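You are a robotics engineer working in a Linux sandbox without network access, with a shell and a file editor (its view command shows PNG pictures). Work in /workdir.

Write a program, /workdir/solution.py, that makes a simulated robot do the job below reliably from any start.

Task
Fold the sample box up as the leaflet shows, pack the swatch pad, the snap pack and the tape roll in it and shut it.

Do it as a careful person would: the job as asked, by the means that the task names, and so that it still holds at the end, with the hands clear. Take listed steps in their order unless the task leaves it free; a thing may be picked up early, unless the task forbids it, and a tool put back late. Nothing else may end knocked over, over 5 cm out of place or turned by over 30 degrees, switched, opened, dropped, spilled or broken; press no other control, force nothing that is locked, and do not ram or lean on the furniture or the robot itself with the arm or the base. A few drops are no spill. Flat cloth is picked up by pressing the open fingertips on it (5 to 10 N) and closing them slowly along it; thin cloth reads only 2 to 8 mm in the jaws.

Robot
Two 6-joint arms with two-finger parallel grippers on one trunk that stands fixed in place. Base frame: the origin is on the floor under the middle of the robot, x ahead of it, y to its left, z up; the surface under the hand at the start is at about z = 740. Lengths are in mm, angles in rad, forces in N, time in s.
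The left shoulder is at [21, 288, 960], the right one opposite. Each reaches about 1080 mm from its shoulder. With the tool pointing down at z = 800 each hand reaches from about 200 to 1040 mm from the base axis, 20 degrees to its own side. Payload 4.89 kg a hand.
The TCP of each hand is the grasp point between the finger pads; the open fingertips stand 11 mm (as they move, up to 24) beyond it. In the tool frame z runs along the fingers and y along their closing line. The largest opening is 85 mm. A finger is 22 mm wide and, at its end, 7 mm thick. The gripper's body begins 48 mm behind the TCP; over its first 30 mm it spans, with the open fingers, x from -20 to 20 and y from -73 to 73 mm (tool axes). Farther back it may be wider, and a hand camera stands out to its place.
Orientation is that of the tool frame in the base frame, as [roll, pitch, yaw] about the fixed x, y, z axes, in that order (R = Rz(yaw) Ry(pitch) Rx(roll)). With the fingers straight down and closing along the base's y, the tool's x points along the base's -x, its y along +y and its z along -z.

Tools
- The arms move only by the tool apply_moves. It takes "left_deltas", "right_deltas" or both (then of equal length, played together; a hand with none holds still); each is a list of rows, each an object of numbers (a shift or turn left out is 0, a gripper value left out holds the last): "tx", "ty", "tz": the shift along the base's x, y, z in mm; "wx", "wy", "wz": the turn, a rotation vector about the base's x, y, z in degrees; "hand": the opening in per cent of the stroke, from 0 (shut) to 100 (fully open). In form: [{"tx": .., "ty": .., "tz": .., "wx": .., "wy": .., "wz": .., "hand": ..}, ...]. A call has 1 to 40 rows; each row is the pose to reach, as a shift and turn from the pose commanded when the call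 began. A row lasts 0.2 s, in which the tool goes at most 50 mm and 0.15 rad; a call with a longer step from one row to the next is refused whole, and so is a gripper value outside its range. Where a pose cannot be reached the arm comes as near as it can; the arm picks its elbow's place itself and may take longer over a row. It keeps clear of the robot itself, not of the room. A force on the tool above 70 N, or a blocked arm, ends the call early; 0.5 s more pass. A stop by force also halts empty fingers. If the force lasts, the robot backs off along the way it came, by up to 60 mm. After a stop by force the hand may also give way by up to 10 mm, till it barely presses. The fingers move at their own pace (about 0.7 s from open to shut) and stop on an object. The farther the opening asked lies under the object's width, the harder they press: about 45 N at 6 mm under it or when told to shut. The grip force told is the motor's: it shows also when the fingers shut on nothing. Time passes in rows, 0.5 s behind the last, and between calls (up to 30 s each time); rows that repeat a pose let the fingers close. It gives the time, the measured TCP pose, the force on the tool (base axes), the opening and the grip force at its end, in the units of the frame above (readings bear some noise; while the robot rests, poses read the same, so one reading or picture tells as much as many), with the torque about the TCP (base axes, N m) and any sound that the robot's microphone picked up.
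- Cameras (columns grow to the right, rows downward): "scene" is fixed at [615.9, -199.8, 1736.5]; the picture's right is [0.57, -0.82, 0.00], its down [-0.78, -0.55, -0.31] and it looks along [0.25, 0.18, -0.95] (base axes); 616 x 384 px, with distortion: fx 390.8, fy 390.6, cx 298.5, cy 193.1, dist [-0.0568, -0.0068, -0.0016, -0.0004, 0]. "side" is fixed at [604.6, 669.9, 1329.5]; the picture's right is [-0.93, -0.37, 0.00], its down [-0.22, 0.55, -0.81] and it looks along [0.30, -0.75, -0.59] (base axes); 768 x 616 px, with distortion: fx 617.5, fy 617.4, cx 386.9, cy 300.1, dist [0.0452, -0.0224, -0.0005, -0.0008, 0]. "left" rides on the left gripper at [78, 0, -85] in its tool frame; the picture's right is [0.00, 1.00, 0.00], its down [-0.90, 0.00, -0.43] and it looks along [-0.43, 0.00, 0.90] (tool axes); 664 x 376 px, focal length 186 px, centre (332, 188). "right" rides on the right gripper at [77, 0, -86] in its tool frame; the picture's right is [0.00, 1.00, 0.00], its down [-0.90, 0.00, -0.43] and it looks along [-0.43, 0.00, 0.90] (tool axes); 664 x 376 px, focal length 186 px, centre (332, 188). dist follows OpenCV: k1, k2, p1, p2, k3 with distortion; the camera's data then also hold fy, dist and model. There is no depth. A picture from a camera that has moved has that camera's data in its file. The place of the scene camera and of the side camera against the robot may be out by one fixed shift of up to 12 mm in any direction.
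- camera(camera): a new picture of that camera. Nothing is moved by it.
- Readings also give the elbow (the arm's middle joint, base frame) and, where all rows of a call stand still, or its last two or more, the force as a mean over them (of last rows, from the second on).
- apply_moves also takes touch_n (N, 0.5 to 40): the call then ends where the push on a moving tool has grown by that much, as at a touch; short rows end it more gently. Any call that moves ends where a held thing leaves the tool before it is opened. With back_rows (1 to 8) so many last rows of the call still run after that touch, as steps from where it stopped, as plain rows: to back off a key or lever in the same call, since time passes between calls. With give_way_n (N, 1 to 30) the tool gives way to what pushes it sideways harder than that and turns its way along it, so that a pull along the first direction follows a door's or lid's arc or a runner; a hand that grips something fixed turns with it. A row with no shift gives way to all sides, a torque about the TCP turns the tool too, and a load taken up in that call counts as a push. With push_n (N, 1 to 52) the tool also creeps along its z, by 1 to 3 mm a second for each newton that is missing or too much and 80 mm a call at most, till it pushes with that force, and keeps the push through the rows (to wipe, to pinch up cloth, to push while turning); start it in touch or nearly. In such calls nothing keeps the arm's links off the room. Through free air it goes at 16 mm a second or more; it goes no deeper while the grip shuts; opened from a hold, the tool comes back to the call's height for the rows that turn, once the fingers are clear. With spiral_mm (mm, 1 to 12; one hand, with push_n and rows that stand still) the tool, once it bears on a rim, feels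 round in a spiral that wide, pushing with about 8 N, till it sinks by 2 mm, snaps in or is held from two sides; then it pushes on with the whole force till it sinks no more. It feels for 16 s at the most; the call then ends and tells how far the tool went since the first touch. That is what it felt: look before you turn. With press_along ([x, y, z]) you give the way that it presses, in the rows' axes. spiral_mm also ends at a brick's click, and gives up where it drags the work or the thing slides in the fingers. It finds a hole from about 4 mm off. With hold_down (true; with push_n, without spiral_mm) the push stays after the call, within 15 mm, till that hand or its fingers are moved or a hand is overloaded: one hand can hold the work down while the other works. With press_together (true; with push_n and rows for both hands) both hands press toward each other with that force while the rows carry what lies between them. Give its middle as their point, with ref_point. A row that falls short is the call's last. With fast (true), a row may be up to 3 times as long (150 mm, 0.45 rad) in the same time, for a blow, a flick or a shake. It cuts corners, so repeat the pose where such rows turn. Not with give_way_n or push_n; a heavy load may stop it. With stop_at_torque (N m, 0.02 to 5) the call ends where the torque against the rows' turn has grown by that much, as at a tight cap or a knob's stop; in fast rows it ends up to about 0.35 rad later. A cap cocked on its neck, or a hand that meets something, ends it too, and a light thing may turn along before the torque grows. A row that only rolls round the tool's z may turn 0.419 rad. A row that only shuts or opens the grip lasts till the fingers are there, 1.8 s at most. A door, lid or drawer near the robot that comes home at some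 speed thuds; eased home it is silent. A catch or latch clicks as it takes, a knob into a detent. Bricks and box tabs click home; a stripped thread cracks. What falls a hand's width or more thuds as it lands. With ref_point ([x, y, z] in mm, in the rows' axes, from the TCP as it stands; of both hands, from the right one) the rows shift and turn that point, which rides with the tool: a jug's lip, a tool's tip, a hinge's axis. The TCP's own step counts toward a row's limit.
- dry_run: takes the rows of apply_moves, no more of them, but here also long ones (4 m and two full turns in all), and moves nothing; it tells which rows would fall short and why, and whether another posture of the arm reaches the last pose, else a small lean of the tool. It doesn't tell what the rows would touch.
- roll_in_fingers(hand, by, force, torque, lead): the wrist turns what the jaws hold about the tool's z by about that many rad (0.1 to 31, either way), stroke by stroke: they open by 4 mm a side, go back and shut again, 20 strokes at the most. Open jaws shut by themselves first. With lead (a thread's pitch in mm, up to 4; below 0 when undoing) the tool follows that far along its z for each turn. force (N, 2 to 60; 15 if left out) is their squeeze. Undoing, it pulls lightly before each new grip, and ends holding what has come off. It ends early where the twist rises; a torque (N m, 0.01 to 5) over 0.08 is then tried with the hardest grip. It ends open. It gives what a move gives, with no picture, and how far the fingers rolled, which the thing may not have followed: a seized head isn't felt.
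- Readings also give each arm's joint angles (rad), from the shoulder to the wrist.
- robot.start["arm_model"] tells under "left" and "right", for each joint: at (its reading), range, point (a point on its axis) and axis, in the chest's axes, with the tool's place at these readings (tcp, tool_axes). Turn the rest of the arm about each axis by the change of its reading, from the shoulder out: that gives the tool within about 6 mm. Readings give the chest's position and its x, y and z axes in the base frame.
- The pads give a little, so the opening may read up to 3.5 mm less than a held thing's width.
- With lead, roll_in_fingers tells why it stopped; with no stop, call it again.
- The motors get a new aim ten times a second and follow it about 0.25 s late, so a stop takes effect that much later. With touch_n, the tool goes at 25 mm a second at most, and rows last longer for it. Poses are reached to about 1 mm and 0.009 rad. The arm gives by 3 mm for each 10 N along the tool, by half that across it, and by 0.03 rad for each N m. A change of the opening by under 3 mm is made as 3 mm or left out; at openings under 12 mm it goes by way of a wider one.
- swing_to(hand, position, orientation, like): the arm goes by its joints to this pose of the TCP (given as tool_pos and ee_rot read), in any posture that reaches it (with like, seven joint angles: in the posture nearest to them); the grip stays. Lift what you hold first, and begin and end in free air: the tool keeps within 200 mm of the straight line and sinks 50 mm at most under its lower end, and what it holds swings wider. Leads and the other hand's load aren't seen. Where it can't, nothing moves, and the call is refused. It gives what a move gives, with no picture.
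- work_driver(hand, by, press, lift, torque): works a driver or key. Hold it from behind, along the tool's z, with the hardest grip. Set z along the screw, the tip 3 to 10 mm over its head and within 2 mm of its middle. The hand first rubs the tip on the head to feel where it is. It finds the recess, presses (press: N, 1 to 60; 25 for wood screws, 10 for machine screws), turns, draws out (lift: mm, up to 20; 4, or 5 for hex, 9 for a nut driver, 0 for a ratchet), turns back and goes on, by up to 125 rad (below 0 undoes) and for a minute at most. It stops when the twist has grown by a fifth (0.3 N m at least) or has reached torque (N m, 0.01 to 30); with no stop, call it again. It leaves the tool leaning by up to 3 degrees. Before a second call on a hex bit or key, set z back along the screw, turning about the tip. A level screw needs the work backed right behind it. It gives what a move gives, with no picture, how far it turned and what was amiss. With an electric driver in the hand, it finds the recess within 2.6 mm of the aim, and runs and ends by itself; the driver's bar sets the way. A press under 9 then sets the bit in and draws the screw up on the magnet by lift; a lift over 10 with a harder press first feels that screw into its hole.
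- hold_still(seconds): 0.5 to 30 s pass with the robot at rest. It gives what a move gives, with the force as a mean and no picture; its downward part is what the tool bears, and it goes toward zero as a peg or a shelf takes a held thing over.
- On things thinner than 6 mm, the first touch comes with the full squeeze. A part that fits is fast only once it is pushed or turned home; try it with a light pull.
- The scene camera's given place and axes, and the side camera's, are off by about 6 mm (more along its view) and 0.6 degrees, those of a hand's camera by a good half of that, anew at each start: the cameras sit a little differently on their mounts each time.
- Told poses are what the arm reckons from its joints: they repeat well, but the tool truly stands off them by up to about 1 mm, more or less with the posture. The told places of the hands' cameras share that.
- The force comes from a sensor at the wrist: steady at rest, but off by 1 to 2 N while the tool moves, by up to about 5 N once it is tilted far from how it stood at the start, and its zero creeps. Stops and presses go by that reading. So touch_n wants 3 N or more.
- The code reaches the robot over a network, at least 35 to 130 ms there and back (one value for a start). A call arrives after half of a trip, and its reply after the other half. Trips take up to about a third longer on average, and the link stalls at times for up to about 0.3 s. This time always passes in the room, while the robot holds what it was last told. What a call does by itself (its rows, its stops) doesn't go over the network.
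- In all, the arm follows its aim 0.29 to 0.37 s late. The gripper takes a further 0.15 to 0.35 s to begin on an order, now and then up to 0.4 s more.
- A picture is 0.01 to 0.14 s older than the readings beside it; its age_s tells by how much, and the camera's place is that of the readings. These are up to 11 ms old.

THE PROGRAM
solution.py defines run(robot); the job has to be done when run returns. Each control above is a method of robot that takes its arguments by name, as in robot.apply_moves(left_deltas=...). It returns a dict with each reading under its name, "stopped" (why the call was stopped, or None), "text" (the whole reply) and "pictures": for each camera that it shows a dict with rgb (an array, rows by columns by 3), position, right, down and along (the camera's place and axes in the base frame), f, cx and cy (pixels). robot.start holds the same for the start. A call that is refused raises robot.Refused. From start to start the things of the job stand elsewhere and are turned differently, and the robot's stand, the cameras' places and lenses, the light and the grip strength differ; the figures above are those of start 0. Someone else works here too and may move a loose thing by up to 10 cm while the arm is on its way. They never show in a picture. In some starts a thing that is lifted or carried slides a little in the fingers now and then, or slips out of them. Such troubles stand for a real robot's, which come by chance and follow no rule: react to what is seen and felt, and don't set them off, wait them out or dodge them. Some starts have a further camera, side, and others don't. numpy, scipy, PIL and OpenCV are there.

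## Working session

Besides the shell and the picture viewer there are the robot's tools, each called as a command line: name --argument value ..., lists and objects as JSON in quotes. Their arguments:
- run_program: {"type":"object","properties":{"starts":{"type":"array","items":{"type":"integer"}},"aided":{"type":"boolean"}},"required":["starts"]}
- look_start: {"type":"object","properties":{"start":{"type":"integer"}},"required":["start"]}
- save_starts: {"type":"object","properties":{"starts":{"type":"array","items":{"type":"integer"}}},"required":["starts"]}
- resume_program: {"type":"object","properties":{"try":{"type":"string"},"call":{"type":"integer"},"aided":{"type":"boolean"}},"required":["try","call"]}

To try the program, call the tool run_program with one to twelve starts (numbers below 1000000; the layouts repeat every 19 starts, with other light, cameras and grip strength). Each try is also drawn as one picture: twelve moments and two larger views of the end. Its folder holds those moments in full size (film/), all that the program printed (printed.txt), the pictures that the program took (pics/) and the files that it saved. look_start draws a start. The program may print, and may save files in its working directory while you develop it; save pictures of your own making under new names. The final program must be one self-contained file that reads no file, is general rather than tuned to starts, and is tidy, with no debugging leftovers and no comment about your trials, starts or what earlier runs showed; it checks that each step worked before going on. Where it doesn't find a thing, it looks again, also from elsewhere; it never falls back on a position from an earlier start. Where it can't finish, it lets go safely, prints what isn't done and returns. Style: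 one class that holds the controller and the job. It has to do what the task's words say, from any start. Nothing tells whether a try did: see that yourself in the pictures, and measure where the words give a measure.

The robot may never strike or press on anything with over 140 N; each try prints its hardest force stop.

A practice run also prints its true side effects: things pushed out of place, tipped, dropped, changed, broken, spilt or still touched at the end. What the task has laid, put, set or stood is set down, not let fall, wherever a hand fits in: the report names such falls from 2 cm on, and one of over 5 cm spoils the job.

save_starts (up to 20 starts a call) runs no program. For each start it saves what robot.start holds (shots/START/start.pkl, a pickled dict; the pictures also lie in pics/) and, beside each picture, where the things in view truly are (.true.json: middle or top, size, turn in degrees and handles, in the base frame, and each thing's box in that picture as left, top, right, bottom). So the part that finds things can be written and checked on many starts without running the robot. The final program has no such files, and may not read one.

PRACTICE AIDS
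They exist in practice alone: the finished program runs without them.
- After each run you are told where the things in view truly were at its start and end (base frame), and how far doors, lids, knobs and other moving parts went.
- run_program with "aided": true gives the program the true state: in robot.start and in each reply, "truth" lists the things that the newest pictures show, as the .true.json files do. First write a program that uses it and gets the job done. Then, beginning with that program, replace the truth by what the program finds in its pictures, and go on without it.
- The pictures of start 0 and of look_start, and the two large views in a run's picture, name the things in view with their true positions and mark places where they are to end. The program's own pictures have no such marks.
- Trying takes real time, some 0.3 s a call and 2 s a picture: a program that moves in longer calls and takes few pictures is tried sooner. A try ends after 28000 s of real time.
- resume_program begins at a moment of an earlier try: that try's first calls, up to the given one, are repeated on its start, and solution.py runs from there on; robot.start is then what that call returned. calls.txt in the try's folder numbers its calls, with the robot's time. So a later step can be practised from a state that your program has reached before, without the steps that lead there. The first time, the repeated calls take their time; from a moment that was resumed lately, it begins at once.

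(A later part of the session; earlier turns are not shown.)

```bash
cd /workdir && sed -n 1,420p core.py
```

```text
import re

import cv2
import numpy as np
from scipy.spatial import cKDTree
from scipy.spatial.transform import Rotation as Rot

X, Y, Z = np.eye(3)
HANDS = ('left', 'right')
TABLE = 740.0
CELL = 2.0
GRID = np.stack(np.meshgrid(np.arange(300, 1300, CELL), np.arange(-850, 750, CELL), 0, indexing='ij'), -1)[:, :, 0]
UPRIGHT = Rot.from_matrix(np.diag([-1.0, 1.0, -1.0]))


def sin(a):
    return np.sin(np.radians(a))


def cos(a):
    return np.cos(np.radians(a))


def vec(*a):
    return np.array(a, float)


def unit(v):
    return v / np.linalg.norm(v)


def tip_length(gap):
    """How far the fingertips stand beyond the TCP at this opening."""
    return np.sqrt(57.0 ** 2 - (gap / 2 - 5.9) ** 2) - 32.7


class Halt(Exception):
    """The job cannot go on from here."""


class Arm:
    """Kinematics of one arm, and spheres that enclose it."""

    def __init__(self, model, chest):
        used = [0, 1, 3, 4, 5, 6]
        self.used = used
        self.at = np.array(model['at'])[used]
        self.range = np.array(model['range'])[used]
        self.point = np.array(model['point'])[used] + chest
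        self.axis = np.array([unit(np.array(model['axis'][i])) for i in used])
        self.tcp = np.array(model['tcp']) + chest
        self.turn = Rot.from_matrix(np.array(model['tool_axes']).T).as_matrix()

    def forward(self, q):
        r, t, points, axes = np.eye(3), np.zeros(3), [], []
        for p, a, turn in zip(self.point, self.axis, Rot.from_rotvec(self.axis * (q - self.at)[:, None]).as_matrix()):
            points.append(r @ p + t)
            axes.append(r @ a)
            r, t = r @ turn, t + r @ (p - turn @ p)
        return r @ self.tcp + t, r @ self.turn, np.array(points), np.array(axes)

    def solve(self, pose, q):
        """Joint angles near q that reach the pose, or None."""
        for _ in range(25):
            p, r, points, axes = self.forward(q)
            error = np.r_[pose[0] - p, 300 * (pose[1] * Rot.from_matrix(r.T)).as_rotvec()]
            if np.linalg.norm(error) < 0.3:
                return q if np.all((q > self.range[:, 0] + 0.03) & (q < self.range[:, 1] - 0.03)) else None
            jac = np.vstack([np.cross(axes, p - points).T, 300 * axes.T])
            change = np.linalg.solve(jac.T @ jac + 4 * np.eye(6), jac.T @ error)
            q = q + change * min(1.0, 0.3 / np.abs(change).max())
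        return None

    def spheres(self, q, gap, loaded=False):
        """Rows of x, y, z, radius; the fingers come first."""
        p, r, points, _ = self.forward(q)
        end, half = tip_length(gap), gap / 2
        hand = [(x, s * y, z, size) for s in (-1, 1) for x, y, z, size in
                [(sx, half + 3, end - depth, 7) for sx in (-5, 5) for depth in (7, 19)] +
                [(0, half + 9, end - 35, 15), (0, 26 + half * 0.65, end - 52, 17), (0, 46 + half * 0.2, -50, 20),
                 (0, 46 + half * 0.2, -70, 20), (0, 15 + half * 0.2, -42, 20)]]
        hand += [(89, 0, -104, 30), (55, 0, -108, 14)] + [(0, 0, z, 43) for z in range(-90, -276, -37)]
        hand += [(x, y, end - 2, 10) for x in (-36, -12, 12, 36) for y in (-18, 0, 18) if loaded]
        hand = np.array(hand, float)
        hand[:, :3] = hand[:, :3] @ r.T + p
        elbow, first, second, third = points[2], points[3], points[4], p - 242 * r[:, 2]
        links = [np.linspace(second + 0.2 * (second - third), third, 4), np.linspace(first + 0.15 * (first - second), second, 5),
                 np.linspace(elbow, first, 10)]
        return np.vstack([hand] + [np.c_[link, np.full(len(link), 46.0)] for link in links])


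def clearance(a, b):
    return (np.linalg.norm(a[:, None, :3] - b[None, :, :3], axis=2) - a[:, None, 3] - b[None, :, 3]).min()


def mirrored(half):
    return half + [(-x, y) for x, y in half[::-1]]


# The flat blank: for each panel its parent, a point of its crease, the way it runs from there, and its outline.
PANELS = {'base': (None, (0, 0), Y, mirrored([(86.5, -81.5), (86.5, 81.5)])),
          'front wall': ('base', (0, -81.5), -Y, mirrored([(87.5, -132.6), (87.5, -81.5)])),
          'wall top': ('front wall', (0, -132.6), -Y, mirrored([(83, -139.3), (83, -132.6)])),
          'inner wall': ('wall top', (0, -139.3), -Y,
                         mirrored([(31, -186.5), (33, -189.5), (61, -189.5), (63, -186.5), (80, -186.5), (83, -139.3)])),
          'back wall': ('base', (0, 81.5), Y, mirrored([(86, 81.5), (86, 132.6)])),
          'lid': ('back wall', (0, 132.6), Y, mirrored([(82, 132.6), (82, 285.7)])),
          'flap': ('lid', (0, 285.7), Y, mirrored([(76, 285.7), (64.7, 327.3)]))}
for _s in (-1, 1):
    for _name, _parent, _crease, _out, _outline in [
            (('side', _s), 'base', (86.5, 0), _s * X, [(86.5, -78), (136.5, -78), (136.5, 78), (86.5, 78)]),
            (('wing', _s), 'lid', (82, 0), _s * X, [(82, 139), (95, 143.3), (109.8, 159.1), (123.8, 185), (123.8, 262), (82, 278.3)])] + [
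            (('ear', _s, t), ('side', _s), (0, t * 78.2), t * Y,
             [(88, t * 78.2), (134.5, t * 78.2), (134.5, t * 116.8), (124.7, t * 136.8), (88, t * 136.8)][::t]) for t in (-1, 1)]:
        PANELS[_name] = (_parent, (_s * _crease[0], _crease[1]), _out, [(_s * x, y) for x, y in _outline][::_s])


def panel_frames(folds):
    """Turn and shift that take each panel from the flat blank to its place at these crease angles."""
    frames = {None: (np.eye(3), np.zeros(3))}
    for name, (parent, crease, out, _) in PANELS.items():
        r, t = frames[parent]
        a, pivot = folds.get(name, 0), vec(*crease, 1.5)
        turn = np.eye(3) + (cos(a) - 1) * (np.outer(out, out) + np.outer(Z, Z)) + sin(a) * (np.outer(Z, out) - np.outer(out, Z))
        frames[name] = (r @ turn, t + r @ (pivot - turn @ pivot))
    return frames


def rim_points(spacing=6.0):
    """Points along the outlines of all panels: panel number, place and outward direction in the flat blank."""
    found = []
    for number, (_, _, _, outline) in enumerate(PANELS.values()):
        for a, b in zip(np.array(outline), np.roll(outline, -1, axis=0)):
            n = int(np.linalg.norm(b - a) / spacing)
            found += [(number, vec(*(a + (b - a) * (k + 0.5) / n), 1.5), np.cross(unit(vec(*(b - a), 0)), Z)) for k in range(n)]
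    return [np.array(column) for column in zip(*found)]


RIM = rim_points()

# Length and width of each thing, and where it is to lie in the box.
THINGS = {'swatch pad': (84, 48, (-31, -12)), 'snap pack': (62, 44, (32, -26)), 'tape roll': (50, 50, (31, 37))}

# The outermost places at which fingertips come down beside the blank.
WORK_SPOTS = np.array([(172, -8, 0), (160, 224, 0), (140, -135, 0), (135, 135, 0), (0, -225, 0), (0, 367, 0)], float)


def box_axes(yaw):
    """Columns: across the box away from the robot, along it toward the lid, up."""
    return np.column_stack([vec(cos(yaw), sin(yaw), 0) * np.sign(cos(yaw)), vec(-sin(yaw), cos(yaw), 0), Z])


def rim_places(place, folds):
    """The outline points in the base frame, and how each one's panel is turned."""
    frames, axes = panel_frames(folds), box_axes(place[2])
    r, t = (np.array([frames[name][i] for name in PANELS])[RIM[0]] for i in (0, 1))
    return (np.einsum('nij,nj->ni', r, RIM[1]) + t) @ axes.T + vec(*place[:2], TABLE), axes @ r


def sample(image, pixels):
    return cv2.remap(image, np.clip(pixels, -9, 9999).astype(np.float32), None, cv2.INTER_LINEAR)


class View:
    """One picture with its camera; colours are taken relative to those of the table."""

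    def __init__(self, picture, mount, spheres):
        self.picture = picture
        self.size = picture['rgb'].shape[:2]
        self.matrix = np.array([[picture['f'], 0, picture['cx']], [0, picture.get('fy', picture['f']), picture['cy']], [0, 0, 1.0]])
        self.dist = np.array(picture.get('dist', np.zeros(5)), float)
        self.remount(mount)
        pixels = np.indices(self.size)[::-1].reshape(2, -1).T.astype(np.float32)
        rays = np.c_[cv2.undistortPoints(pixels[:, None], self.matrix, self.dist)[:, 0], np.ones(len(pixels))] @ self.axes.T
        rays = (rays / np.linalg.norm(rays, axis=1)[:, None]).reshape(*self.size, 3).astype(np.float32)
        centres, radii = spheres[:, :3] - self.position, spheres[:, 3] + 3
        square = (centres ** 2).sum(1) - radii ** 2
        hidden = (rays[::2, ::2] @ centres[square > 900].T.astype(np.float32) > np.sqrt(square[square > 900])).any(2)
        self.free = cv2.resize(1 - hidden.astype(np.float32), self.size[::-1])
        self.ground = self.position + rays * ((TABLE - self.position[2]) / np.minimum(rays[..., 2:], -1e-3))
        rgb = picture['rgb'].astype(np.float32) + 4
        middle = rgb[(np.abs(self.ground[..., :2] - (770, -50)) < (170, 480)).all(2) & (self.free > 0)]
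        level = np.percentile(middle[:, 2], 85)
        table = middle[middle[:, 2] > 0.72 * level]
        table = table[table.max(1) <= max(250, np.percentile(table.max(1), 5))]
        self.rgb = rgb / np.median(table / table[:, 2:], axis=0) / np.float32(level)
        self.red, self.green, self.blue = np.log(cv2.GaussianBlur(self.rgb, (0, 0), 0.8)).transpose(2, 0, 1)
        warmth = self.red - self.blue
        self.card = ((warmth > 0.36) & (self.red - self.green > 0.2 * warmth) & (self.red > -1.7)).astype(np.float32)

    def remount(self, mount):
        """Corrects the camera by a shift (mm) and a turn (degrees) in its own axes, and for its blur of borders (pixels)."""
        axes = np.column_stack([self.picture[k] for k in ('right', 'down', 'along')])
        self.position = np.array(self.picture['position']) + axes @ mount[:3]
        self.axes = axes @ Rot.from_rotvec(mount[3:6], degrees=True).as_matrix()
        self.swell = mount[6]

    def project(self, points):
        d = (points - self.position) @ self.axes
        x, y = (d[..., i] / np.maximum(d[..., 2], 5) for i in (0, 1))
        k1, k2, p1, p2, k3 = self.dist
        r = x * x + y * y
        g = 1 + r * (k1 + r * (k2 + r * k3))
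        x, y = x * g + 2 * p1 * x * y + p2 * (r + 2 * x * x), y * g + p1 * (r + 2 * y * y) + 2 * p2 * x * y
        return np.stack([x, y], -1) * self.matrix.diagonal()[:2] + self.matrix[:2, 2] - 0.5

    def plan(self, image, z):
        """The image as a map of the level plane at height z, on GRID."""
        return sample(image, self.project(GRID + Z * z))

    def silhouette(self, place, folds):
        mask, frames, axes = np.zeros(self.size, np.uint8), panel_frames(folds), box_axes(place[2])
        for name, (_, _, _, outline) in PANELS.items():
            r, t = frames[name]
            corners = (np.array([(x, y, z) for x, y in outline for z in (0, 3)]) @ r.T + t) @ axes.T + vec(*place[:2], TABLE)
            cv2.fillConvexPoly(mask, cv2.convexHull(np.round(self.project(corners) * 16).astype(np.int32)), 1, shift=4)
        return mask.astype(np.float32)

    def agreement(self, place, folds):
        """How many more pixels within the box's outline show card than do not."""
        return (self.silhouette(place, folds) * (2 * self.card - 1) * self.free).sum()

    def rim(self, place, folds):
        """Where the panels' outlines show: pixels, outward directions and distances."""
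        points, r = rim_places(place, folds)
        pixels = self.project(points)
        along, out, face = (self.project(points + np.einsum('nij,nj->ni', r, d)) - pixels
                            for d in (np.cross(Z, RIM[2]), RIM[2], 0 * RIM[2] + 1.5 * Z))
        normal = along[:, ::-1] * (1, -1) / (np.linalg.norm(along, axis=1)[:, None] + 1e-9)
        normal *= np.where((normal * out).sum(1) < 0, -1, 1)[:, None]
        return pixels + normal * (np.abs((normal * face).sum(1))[:, None] + self.swell), normal

    def match(self, place, folds, reach):
        """Finds the card's border near the expected one: point numbers, pixels, directions, and how many were sought."""
        pixels, normal = self.rim(place, folds)
        def along(image, steps):
            return sample(image, pixels[:, None] + normal[:, None] * np.asarray(steps)[None, :, None])
        sought = (along(self.silhouette(place, folds), [2.5, 4]).max(1) < 0.3) & (along(self.free, [-4, 0, 4]).min(1) > 0.99)
        steps = np.arange(-reach - 3, reach + 3.1, 0.5)
        colour, card = along(self.rgb, steps), along(self.card, steps)
        slope = np.linalg.norm(colour[:, 8:-4] - colour[:, 4:-8], axis=2)
        score = slope * (card[:, :-12] + card[:, 2:-10] > 0.7) * (card[:, 12:] < 0.5) * (along(self.free, steps[12:]) > 0.5)
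        best, steps = score.argmax(1), steps[6:-6]
        weight = np.maximum(slope - 0.5 * score.max(1)[:, None], 0) * (np.abs(steps - steps[best][:, None]) <= 1.5)
        offset = (weight * steps).sum(1) / (weight.sum(1) + 1e-9)
        found = np.flatnonzero(sought & (score.max(1) > 0.1))
        return found, (pixels + normal * offset[:, None])[found], normal[found], sought.sum()

    def room(self):
        """How far each place of GRID is from anything that is not bare table."""
        rough = cv2.morphologyEx(np.dstack([self.red, self.blue]), cv2.MORPH_GRADIENT, np.ones((3, 3))).max(2)
        bare = (rough < 0.12) & (self.green > -0.7) & (np.abs(self.red - self.blue) < 0.2)
        return CELL * cv2.distanceTransform((self.plan(bare * self.free, TABLE) > 0.5).astype(np.uint8), cv2.DIST_L2, 5)

    def thing(self, name, near=None):
        """Middle of the top and direction of the length of a thing, or None."""
        length, width, _ = THINGS[name]
        colour = {'swatch pad': np.minimum.reduce([self.blue - self.green - 0.09, 0.15 - abs(self.red - self.green), -0.25 - self.green]),
                  'snap pack': self.green - self.blue - 2 * abs(self.red - self.green) - 0.11,
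                  'tape roll': self.green - self.red - 0.22}[name]
        mask = (self.plan(np.where((self.free > 0) & (self.green > -2), colour, -0.1), TABLE + 19) > 0).astype(np.uint8)
        mask &= cv2.boxFilter(mask, -1, (3, 3), normalize=False) > 2
        count, groups = cv2.connectedComponents(cv2.dilate(mask, np.ones((9, 9))))
        best = (1.0, None)
        for group in range(1, count):
            upper = cv2.convexHull(GRID[(groups == group) & (mask > 0)][:, :2].astype(np.float32))
            lower = upper + (upper - self.position[:2]) * 19 / (self.position[2] - TABLE - 19)
            area, without_sides = cv2.intersectConvexConvex(upper, lower.astype(np.float32)) if len(upper) > 2 else (0, None)
            for outline in [upper, without_sides] if area > 0 else [upper]:
                middle, size, angle = cv2.minAreaRect(outline)
                misfit = np.hypot(max(size) - length, min(size) - width) / 30
                misfit += 0 if near is None else np.linalg.norm(middle - near[:2]) / 1000
                if misfit < best[0] and 450 < middle[0] < 1150:
                    best = (misfit, (vec(*middle, TABLE + 19), angle + 90 * (size[1] > size[0])))
        return best[1]


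class Job:
    def __init__(self, robot):
        self.robot = robot
        self.now = robot.start
        self.aim = {h: self.measured(h) for h in HANDS}
        self.arms = {h: Arm(self.arm_model()[h], np.array(self.now['chest position'])) for h in HANDS}
        self.mounts = {camera: np.zeros(7) for camera in (*HANDS, 'scene', 'side')}
        self.fixed_cameras = [camera for camera in ('scene', 'side') if camera in robot.start.get('pictures', ()) or camera == 'scene']
        self.carrier = None
        self.clicks = 0
        self.folds = {}
        self.things = {}
        self.set_box(vec(750, 0, 0))

    def arm_model(self):
        return self.robot.start['arm_model']

    # Moving. Places are in the box's frame unless they are whole poses.

    def call(self, name, **args):
        reply = getattr(self.robot, name)(**args)
        if name != 'camera':
            self.now = reply
        self.clicks += str(reply.get('heard')).count('click')
        return reply

    def measured(self, hand):
        return (np.array(self.now[hand + '_tool_pos'], float), Rot.from_euler('xyz', self.now[hand + '_ee_rot']))

    def set_box(self, place):
        self.place, self.origin, self.axes = place, vec(*place[:2], TABLE), box_axes(place[2])
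        self.back, self.front = HANDS if self.axes[1, 1] > 0 else HANDS[::-1]

    def local(self, point):
        return self.axes.T @ (point - self.origin)

    def pose(self, tip, camera, lean=0.0, toward=X, gap=0.0):
        """TCP pose for a fingertip centre in the box frame; the wrist leans toward a level direction."""
        turn = Rot.from_rotvec(np.cross(Z, toward) * np.radians(lean))
        z, x = self.axes @ turn.apply(-Z), self.axes @ turn.apply(camera)
        return (self.origin + self.axes @ tip - z * tip_length(gap), Rot.from_matrix(np.column_stack([x, np.cross(z, x), z])))

    def shifted(self, hand, shift):
        return (self.aim[hand][0] + self.axes @ shift, self.aim[hand][1])

    def force(self, hand):
        return self.axes.T @ self.now[hand + '_wrist_force']

    def tip(self, hand):
        p, r = self.measured(hand)
        return self.axes.T @ (p + r.apply(Z) * tip_length(min(self.now[hand + '_finger_gap'], 85)) - self.origin)

    def rows(self, paths, step, turn):
        """Cuts the hands' paths into rows that are played together."""
        rows = {h: [self.aim[h]] for h in paths}
        for i in range(max(map(len, paths.values()))):
            legs = {}
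            for h, path in paths.items():
                (p0, r0), (p1, r1) = rows[h][-1], path[min(i, len(path) - 1)]
                legs[h] = (p0, r0, p1 - p0, (r1 * r0.inv()).as_rotvec())
            n = max(1, *(int(np.ceil(max(np.linalg.norm(d) / step, np.linalg.norm(w) / turn) - 1e-6)) for _, _, d, w in legs.values()))
            for h, (p0, r0, d, w) in legs.items():
                rows[h] += [(p0 + d * k / n, Rot.from_rotvec(w * k / n) * r0) for k in range(1, n + 1)]
        return {h: r[1:] for h, r in rows.items()}

    def joints(self, hand):
        return np.array(self.now[hand + '_joint angles'])[self.arms[hand].used]

    def body(self, hand, joints, gap=0.0):
        return self.arms[hand].spheres(joints, min(85.0, max(self.now[hand + '_finger_gap'], gap)), hand == self.carrier)

    def objection(self, rows, gaps, shy=False):
        """Why these rows must not be played, or None. Shy rows must keep off the box, too."""
        q = {h: self.joints(h) for h in HANDS}
        body = {h: self.body(h, q[h]) for h in HANDS}
        box = np.c_[rim_places(self.place, self.folds)[0], np.full(len(RIM[0]), 6.0)]
        self.least = before = clearance(*body.values())
        for i in range(len(next(iter(rows.values())))):
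            for h in rows:
                q[h] = self.arms[h].solve(rows[h][i], q[h])
                if q[h] is None:
                    return 'a pose is out of reach of the %s arm' % h
                body[h] = self.body(h, q[h], gaps.get(h, 0))
                if shy and clearance(body[h], box) < 0:
                    return 'the box is in the way'
            self.least = min(self.least, clearance(*body.values()))
            if self.least < min(4.0, before - 1):
                return 'the arms would come too close'
        return None

    def play(self, paths, step=45.0, turn=0.14, gaps=None, rest=0, **options):
        """Moves the hands along their paths; False if that ended at a touch."""
        gaps = gaps or {}
        paths = {h: p if isinstance(p, list) else [p] for h, p in paths.items()}
        for h in gaps:
            paths.setdefault(h, [self.aim[h]])
        rows = {h: r + r[-1:] * rest for h, r in self.rows(paths, step, turn).items()}
        objection = self.objection(rows, gaps)
        if objection:
            raise Halt(objection)
        first, count = 0, len(next(iter(rows.values())))
        while first < count:
            args, last = {}, min(first + 40, count)
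            for h in rows:
                p0, r0 = self.aim[h]
                grip = {'hand': float(np.clip(gaps[h] / 0.85, 0, 100))} if h in gaps else {}
                deltas = [np.r_[p - p0, (r * r0.inv()).as_rotvec(degrees=True)] for p, r in rows[h][first:last]]
                args[h + '_deltas'] = [dict(zip(('tx', 'ty', 'tz', 'wx', 'wy', 'wz'), map(float, d)), **grip) for d in deltas]
            stop = self.call('apply_moves', **args, **options)['stopped']
            short = any('reach' in key or 'short' in key for key in self.now)
            for h in rows:
                self.aim[h] = self.measured(h) if short or stop or 'push_n' in options else rows[h][last - 1]
            if stop and 'as much as was asked' in stop:
                return False
            if stop and 'left the tool' in stop and self.carrier:
                self.carrier = None
                raise Halt('it slipped out of the hand')
            if short or stop and 'left the tool' not in stop:
                raise Halt('a move ended early')
            row = re.search(r'row (\d+)', stop or '')
            first = first + max(1, int(row.group(1)) - 1) if row else last
        return True

    def own(self, hand):
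        return Y if hand == self.back else -Y

    def home(self, hand, point):
        """The level direction from a point of the base frame toward the hand's shoulder."""
        return unit(self.axes.T @ (vec(60, 420 if hand == 'left' else -420, point[2]) - point))

    def route(self, hand, pose, gaps, height):
        """The lowest way to above the pose that keeps off the box and the other arm, or None."""
        def raised(p, level, x=None, y=None):
            place = self.local(p[0])
            place = vec(place[0] if x is None else x, place[1] if y is None else y, max(place[2], level + 24))
            return (self.origin + self.axes @ place, p[1])
        here, side = self.aim[hand], self.own(hand)[1]
        for level in (height, 150, 215):
            start, end = raised(here, level), raised(pose, level)
            ways = [[start, end]] + [[raised(p, level, y=side * max(aside, side * self.local(p[0])[1])) for p in (here, pose)]
                                     for aside in (140, 200, 280, 380)]
            if hand == self.carrier:
                ways = [[start, end], [start, raised((start[0], end[1]), level, x=170), raised(pose, level, x=170, y=115)]]
```

```bash
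cd /workdir && sed -n 420,760p core.py
```

```text
                ways = [[start, end], [start, raised((start[0], end[1]), level, x=170), raised(pose, level, x=170, y=115)]]
            for a, b, *rest in ways:
                for turning in ([], [((a[0] + b[0]) / 2, UPRIGHT)]):
                    way = [start, a, *turning, b, *rest, end]
                    rows = self.rows({hand: way}, 45.0, 0.14)[hand][len(self.rows({hand: [start]}, 45.0, 0.14)[hand]):]
                    if not self.objection({hand: rows}, gaps, shy=True):
                        return way
        return None

    def travel(self, hand, pose, gap=None, height=75.0):
        """Goes to the pose from above."""
        gaps = {} if gap is None else {hand: gap}
        way = self.route(hand, pose, gaps, height)
        if not way:
            raise Halt('there is no free way for the %s arm' % hand)
        if np.linalg.norm(way[0][0] - self.aim[hand][0]) > 1:
            self.play({hand: way[0]}, step=15 if hand == self.carrier else 45)
        self.play({hand: way[1:]}, gaps=gaps)
        if way[-1][0][2] > pose[0][2] + 0.1 and not self.play({hand: pose}, step=5, touch_n=12):
            raise Halt('something is in the way of the %s hand' % hand)

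    def travel_to_any(self, hand, poses, gap=None, height=75.0):
        gaps = {} if gap is None else {hand: gap}
        self.travel(hand, next((pose for pose in poses if self.route(hand, pose, gaps, height)), poses[0]), gap, height)

    def stand_by(self, hand, distance=200):
        """Goes to where the hand's camera overlooks the box."""
        self.travel(hand, self.pose(self.own(hand) * distance + vec(25, 0, 130), -X))

    def retreat(self, hand):
        place = vec(400, 400 if hand == 'left' else -400, TABLE + 200)
        if np.linalg.norm(self.aim[hand][0] - place) > 10:
            self.travel(hand, (place, UPRIGHT))

    def lift_off(self, hand, height=70):
        self.play({hand: self.shifted(hand, Z * height)})
        self.aim[hand] = self.measured(hand)

    def press(self, hand, force, shift=vec(0, 0, 0)):
        self.play({hand: self.shifted(hand, shift)}, step=1.5, rest=3, push_n=force, hold_down=True, press_along=[0, 0, -1])

    def feel(self, hand, pose, step=1.5):
        """Creeps toward the pose; tells whether the hand met something twice at the same place."""
        last = None
        while not self.play({hand: pose}, step=step, touch_n=5):
            if last is not None and np.linalg.norm(self.aim[hand][0] - last) < 1.2:
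                return True
            last = self.aim[hand][0]
        return False

    # Seeing

    def view(self, camera):
        self.call('hold_still', seconds=0.5)
        picture = self.call('camera', camera=camera)['pictures'][camera]
        return View(picture, self.mounts[camera], np.vstack([self.body(h, self.joints(h)) for h in HANDS]))

    def search_box(self, view, span=40, folds=None):
        """The place at which the box's shape best covers the card in the picture."""
        seen = view.plan((2 * view.card - 1) * view.free, TABLE)[::2, ::2]
        best = (-np.inf, None)
        for yaw in self.place[2] + np.arange(-span, span + 1, 4):
            shape = view.plan(view.silhouette(vec(780, -50, yaw), folds or self.folds), TABLE)[::2, ::2]
            halo = cv2.dilate(shape, np.ones((9, 9)))
            column, row, width, height = cv2.boundingRect((halo > 0).astype(np.uint8))
            scores = cv2.matchTemplate(seen, (2 * shape - halo)[row:row + height, column:column + width], cv2.TM_CCORR)
            _, score, _, (j, i) = cv2.minMaxLoc(scores / halo.sum())
            if score > best[0]:
                best = (score, vec(780 + (i - row) * 2 * CELL, -50 + (j - column) * 2 * CELL, yaw))
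        return best

    def fit(self, views, place, new={}, mount=None):
        """Fits the box to its border in the views; returns its place, its folds, the camera's mount and the share of the border found."""
        names = {**self.folds, **new}
        guess = np.r_[place, list(names.values()), [] if mount is None else mount]
        doubt = np.r_[30, 30, 10, [1.0 if name in self.folds else 3.0 for name in names], [] if mount is None else [3, 3, 5, 0.3, 0.3, 0.3, 0.5]]
        def unpack(p):
            for view in views if mount is not None else []:
                view.remount(p[-7:])
            return p[:3], dict(zip(names, p[3:]))
        def misses(p):
            state = unpack(p)
            return np.concatenate([((v.rim(*state)[0][found] - pixels) * normal).sum(1) for v, (found, pixels, normal, _) in zip(views, matches)])
        p = guess
        for reach in (10, 6, 3, 2):
            matches = [view.match(*unpack(p), reach) for view in views]
            for _ in range(2):
                miss = misses(p)
                slopes = np.array([(misses(p + 0.01 * e) - miss) / 0.01 for e in np.eye(len(p))])
                weighted = slopes / (1 + (miss / (reach / 4)) ** 2) * (np.abs(slopes).max(0) < 30)
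                p = p - np.linalg.solve(weighted @ slopes.T + np.diag(doubt ** -2.0), weighted @ miss + (p - guess) / doubt ** 2)
        self.debug = matches, misses(p)
        return (*unpack(p), p[-7:], (np.abs(misses(p)) < 1).sum() / max(40, sum(m[3] for m in matches)))

    def find_edge(self, view, slopes):
        """The table's front edge as x at y = 0 and its slope."""
        ys, xs = np.arange(-450, 400, 10.0), np.arange(440, 740, 1.0)
        pixels = view.project(np.stack(np.broadcast_arrays(xs, ys[:, None], TABLE), -1))
        blue, usable = sample(view.rgb[..., 2], pixels), sample(view.free * (1 - view.silhouette(self.place, self.folds)), pixels) > 0.9
        rise = np.clip(blue[:, 8:] - blue[:, :-8], 0, None) * usable[:, 8:] * usable[:, :-8] * (blue[:, :-8] < 0.7)
        columns = np.clip(np.arange(rise.shape[1]) + np.round(slopes[:, None, None] * ys[:, None]).astype(int), 0, rise.shape[1] - 1)
        scores = rise[np.arange(len(ys))[:, None], columns].mean(1)
        i, j = np.unravel_index(scores.argmax(), scores.shape)
        if scores[i, j] < 0.05:
            raise Halt("the table's edge is not to be seen")
        return xs[j + 4], slopes[i]

    def locate(self, camera, leeway=np.inf, new={}):
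        """Measures the box anew, and the angles of its new folds."""
        view, folds = self.view(camera), {**self.folds, **new}
        place, angles, _, share = self.fit([view], self.place, new)
        if share < 0.6:
            place, angles, _, share = self.fit([view], self.search_box(view, folds=folds)[1], new)
        if share < 0.5:
            raise Halt('the box does not look as it should')
        for name in new:
            change = view.silhouette(place, angles) - view.silhouette(place, {**angles, name: 0})
            self.debug = name, (change * (2 * view.card - 1) * view.free).sum(), (abs(change) * view.free).sum()
            self.report()
            if view.agreement(place, {**angles, name: 0}) > view.agreement(place, angles) + 50:
                raise Halt('a fold has not taken')
        moved = np.linalg.norm((place - self.place) * (1, 1, 2))
        self.set_box(place)
        self.folds.update({name: angles[name] for name in new})
        if moved > leeway:
            raise Halt('the box has moved')
        return view

    def calibrate(self, hand):
        """Finds how the hand's camera sits on its mount from several views of the flat blank."""
        views = []
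        for camera, tip, lean in ((Y, (-30, 30, 150), 0), (-X, (40, 70, 130), 15), (-Y, (-30, 110, 90), 0)):
            self.travel(hand, self.pose(vec(*tip), camera, lean, -X), gap=85)
            views.append(self.view(hand))
        self.stand_by(hand)
        views.append(self.view(hand))
        place, _, mount, share = self.fit(views, self.search_box(views[1])[1], mount=np.zeros(7))
        if share < 0.75:
            raise Halt('the blank does not look as it should')
        self.mounts[hand] = mount
        self.set_box(place)

    def looks(self):
        """Views of the table: from the fixed cameras, then from the hands at one place after another."""
        for hand in HANDS:
            self.retreat(hand)
        for camera in self.fixed_cameras:
            yield self.view(camera)
        for x, y in ((720, 100), (750, 350), (700, 550)):
            for hand, side in zip(HANDS, (1, -1)):
                self.travel(hand, (vec(x, side * y, TABLE + 220), UPRIGHT), gap=85)
                view = self.view(hand)
                self.retreat(hand)
                yield view

    def survey(self):
        """Finds the box, the table's edge and the things roughly."""
        for view in self.looks():
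            score, place = self.search_box(view, 40 if self.folds else 180)
            if score > 0.55:
                self.set_box(self.fit([view], place, mount=np.zeros(7))[0])
                self.edge, self.seen = self.find_edge(view, np.arange(-0.25, 0.25, 0.004)), view
                self.things = {name: view.thing(name) or self.things.get(name) for name in THINGS}
                return
        raise Halt('the box is not to be seen')

    def find(self, name):
        """Brings a hand over the thing and measures it from there; returns that hand."""
        looks = self.looks()
        while True:
            for _ in range(4):
                if not self.things[name]:
                    break
                spot = self.things[name][0]
                hand, idle = HANDS if spot[1] > 0 else HANDS[::-1]
                home = self.home(hand, spot)
                self.retreat(idle)
                self.travel_to_any(hand, [self.pose(self.local(spot) + Z * 75 + home * back, home, lean, home)
                                          for back, lean in ((-45, 0), (-5, 0), (15, 15), (35, 30))], gap=85)
                self.things[name] = self.view(hand).thing(name, spot)
                self.report(name)
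                if self.things[name] and np.linalg.norm(self.things[name][0] - spot) < 25:
                    return hand
            view = next(looks, None)
            if view is None:
                raise Halt('the %s is not to be seen' % name)
            self.things[name] = view.thing(name)

    # Setting the blank right

    def depth(self, point):
        """How far a point of the base frame lies behind the table's edge."""
        return point[..., 0] - self.edge[0] - self.edge[1] * point[..., 1]

    def berth(self):
        """The place at which the box lies along the table's edge, in good reach of both arms."""
        x, slope = self.edge
        y, yaw = -80 * np.sign(self.axes[1, 1]), -np.degrees(np.arctan(slope))
        return vec(x + slope * y + 100, y, yaw + 180 * round((self.place[2] - yaw) / 180))

    def berthed(self):
        return np.linalg.norm((self.berth() - self.place) * (1, 0.5, 4)) < 9

    def make_room(self):
        """Puts aside the things that lie where the blank is to slide or where the fingers are to work."""
        for _ in range(6):
            self.survey()
            goal = self.berth()
            needed = [rim_places(self.place + (goal - self.place) * share, self.folds)[0] for share in np.linspace(0.2, 1, 9)]
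            needed = cKDTree(np.vstack(needed + [WORK_SPOTS @ box_axes(goal[2]).T + goal])[:, :2])
            name = next((n for n, seen in self.things.items() if seen and not self.inside(seen[0])
                         and needed.query(seen[0][:2])[0] < THINGS[n][0] / 2 + 25), None)
            if not name:
                return
            depth = self.depth(GRID)
            room = np.where((depth > 60) & (depth < 330) & (GRID[..., 0] < 920), np.minimum(self.seen.room(), 85), 0)[::4, ::4].ravel()
            spots = GRID[::4, ::4].reshape(-1, 3)
            room = np.minimum(room, needed.query(spots[:, :2], distance_upper_bound=150)[0] - 25)
            spot = spots[np.argmax(room - 0.1 * np.linalg.norm((spots - self.things[name][0])[:, :2], axis=1))]
            self.take(self.find(name), name)
            camera = self.axes.T @ self.aim[self.carrier][1].apply(X)
            self.set_down(name, self.local(spot)[:2], [unit(camera * (1, 1, 0)), -X], 36)
        raise Halt('there is no room on the table')

    def drag(self, goal):
        """Slides the blank to a new place under two fingertips; the one with the longer way presses harder."""
        turn = Rot.from_rotvec(-Y * np.radians(15)) * UPRIGHT
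        on_table = [y for y in range(160, 251, 10) if self.depth(self.origin + self.axes[:, 1] * y) > 40]
        reach = {self.front: -20 if self.folds else -55, self.back: max(on_table, default=160)}
        def at(hand, share, h):
            x, y, yaw = self.place + (goal - self.place) * share
            return (vec(x - reach[hand] * sin(yaw), y + reach[hand] * cos(yaw), TABLE + h) - turn.apply(vec(11, 0, 24)), turn)
        depth, way = {}, {h: np.linalg.norm(at(h, 1, 0)[0] - at(h, 0, 0)[0]) for h in HANDS}
        longest = max(way.values())
        self.stand_by(self.back, 300)
        for hand in (self.front, self.back):
            self.travel(hand, at(hand, 0, 12), gap=0)
            self.feel(hand, at(hand, 0, -5))
            depth[hand] = self.aim[hand][0][2] - at(hand, 0, 0)[0][2] - 4 - 5 * way[hand] / longest
        self.play({h: at(h, 0, depth[h]) for h in HANDS}, step=2)
        score, place = self.search_box(self.view('scene'))
        self.debug = 'under fingers', score, place - self.place
        self.report()
        if score > 0.25 and np.linalg.norm((place - self.place) * (1, 1, 2)) > 40:
            raise Halt('the blank has been moved')
        self.play({h: [at(h, share, depth[h]) for share in np.linspace(0, 1 + 5 / longest, 6)] for h in HANDS}, step=10, rest=1)
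        self.play({h: [at(h, 1, 8), at(h, 1, 130)] for h in HANDS}, step=25)
        self.set_box(goal)

    def square_up(self):
        """Brings the blank to its berth by the front hand's camera."""
        for _ in range(6):
            self.stand_by(self.front)
            self.locate(self.front)
            if self.depth(self.origin) < 140:
                self.travel(self.front, self.pose(vec(-50, -250, 130), -X))
                self.edge = self.find_edge(self.view(self.front), vec(self.edge[1]))
            if self.berthed():
                return
            self.drag(self.berth())
        raise Halt('the blank does not slide')

    def set_up(self):
        self.make_room()
        if not self.berthed():
            self.drag(self.berth())
        for hand, idle in ((self.back, self.front), (self.front, self.back)):
            self.stand_by(idle, 330)
            self.calibrate(hand)
        self.square_up()

    # Folding

    def pin(self, hand, x, y, against):
        """Pins the card to the table, braced against a push in the given direction, and measures where it lies."""
        side = self.own(hand)
        def at(z):
            return self.pose(vec(x, y, z) + 11 * (cos(36) * -side + sin(36) * Z), -side, 36, side)
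        self.travel(hand, at(9), gap=0)
        self.play({hand: at(-5)}, step=2, touch_n=5)
        self.press(hand, 35)
        self.press(hand, 35, np.clip(0.25 * (self.force(hand) - 6 * against), -5, 5) * (1, 1, 0))
        self.locate(self.front if hand == self.back else self.back, leeway=12)

    def pin_wall(self):
        """Pins the box down by the top of its front wall."""
        def at(z):
            return self.pose(vec(0, -82 + 11 * cos(28), z + 11 * sin(28)), -Y, 28, -Y)
        self.travel(self.front, at(62), gap=0)
        if self.play({self.front: at(42)}, step=2, touch_n=5):
            raise Halt('the front wall is not where it should be')
        self.press(self.front, 28)

    def peel(self, hand, crease, out, length, camera, upto, press=3.5, clear=12):
        """Lifts a flat panel by friction on its edge; a pause on the way sets the crease, so that a second go grips better."""
        def at(r, h):
            return self.pose(crease + out * (r + 11) + Z * h, camera)
        self.travel(hand, at(length + clear, 6), gap=0)
        for _ in range(8):
            self.play({hand: at(length + 8, 6)}, step=10)
            self.play({hand: at(length + 8, -4)}, step=1.5, touch_n=4)
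            floor = self.tip(hand)[2]
            if not self.feel(hand, at(length - 8, floor + 1.0)):
                return
            edge = np.clip((self.tip(hand) - crease) @ out - 11.5, length - 2, length + 3)
            angles = np.r_[0, 0, np.arange(0, 14, 2), [14] * 25, np.linspace(16, upto, int(upto / 4))]
            radii = edge - np.interp(angles, [10, 38], [5, press])
            self.play({hand: [at(edge, floor)] + [at(r * cos(a), floor + r * sin(a)) for a, r in zip(angles, radii)]}, step=8, rest=2)
            push = self.force(hand) @ out
            self.play({hand: at(length + clear, length)}, step=15, rest=2)
            if push - self.force(hand) @ out > 1.0:
                return
            self.play({hand: at(length + clear, 6)}, step=15)
        raise Halt('a panel does not come off the table')

    def sweep(self, hand, crease, out, length, upto, camera, radius, dwell=0.5):
        """Gets under a peeled panel, pushes it over and holds it there while the crease sets."""
        half = 11 if abs(camera @ out) > 0.5 else 7
        def at(r, h):
            return self.pose(crease + out * (r + half) + Z * h, camera)
        self.play({hand: [at(length + 16, length), at(length + 8, 4)]}, step=20)
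        path = [at(length * cos(a), np.clip(length * sin(a) - 12, 4, radius)) for a in (25, 35, 45, 55, 65, 75, 90)]
        path += [at(radius * cos(a) + 1.5 * sin(a), 1.5 + radius * sin(a) - 1.5 * cos(a)) for a in np.linspace(90, upto, 8)[1:]]
        self.play({hand: path}, step=6, rest=1)
        self.call('hold_still', seconds=dwell)
        push = self.force(hand)
        self.play({hand: [at(-5, 40), at(length, 40)]}, step=20, rest=2)
        if np.linalg.norm(push - self.force(hand)) < 1.2:
            raise Halt('a panel slipped off the fingers')

    def fold_side(self, sx):
        self.stand_by(self.front)
        self.pin(self.back, -sx * 45, 0, -sx * X)
        crease = vec(sx * 86.5, -8, 0)
        self.peel(self.front, crease, sx * X, 50, -X, 55)
        self.sweep(self.front, crease, sx * X, 50, 146, -Y, radius=36, dwell=12)
        self.stand_by(self.front)
        self.lift_off(self.back)
        self.locate(self.front, new={('side', sx): 82})

    def fold_ear(self, hand, sx, upto, tilt):
```

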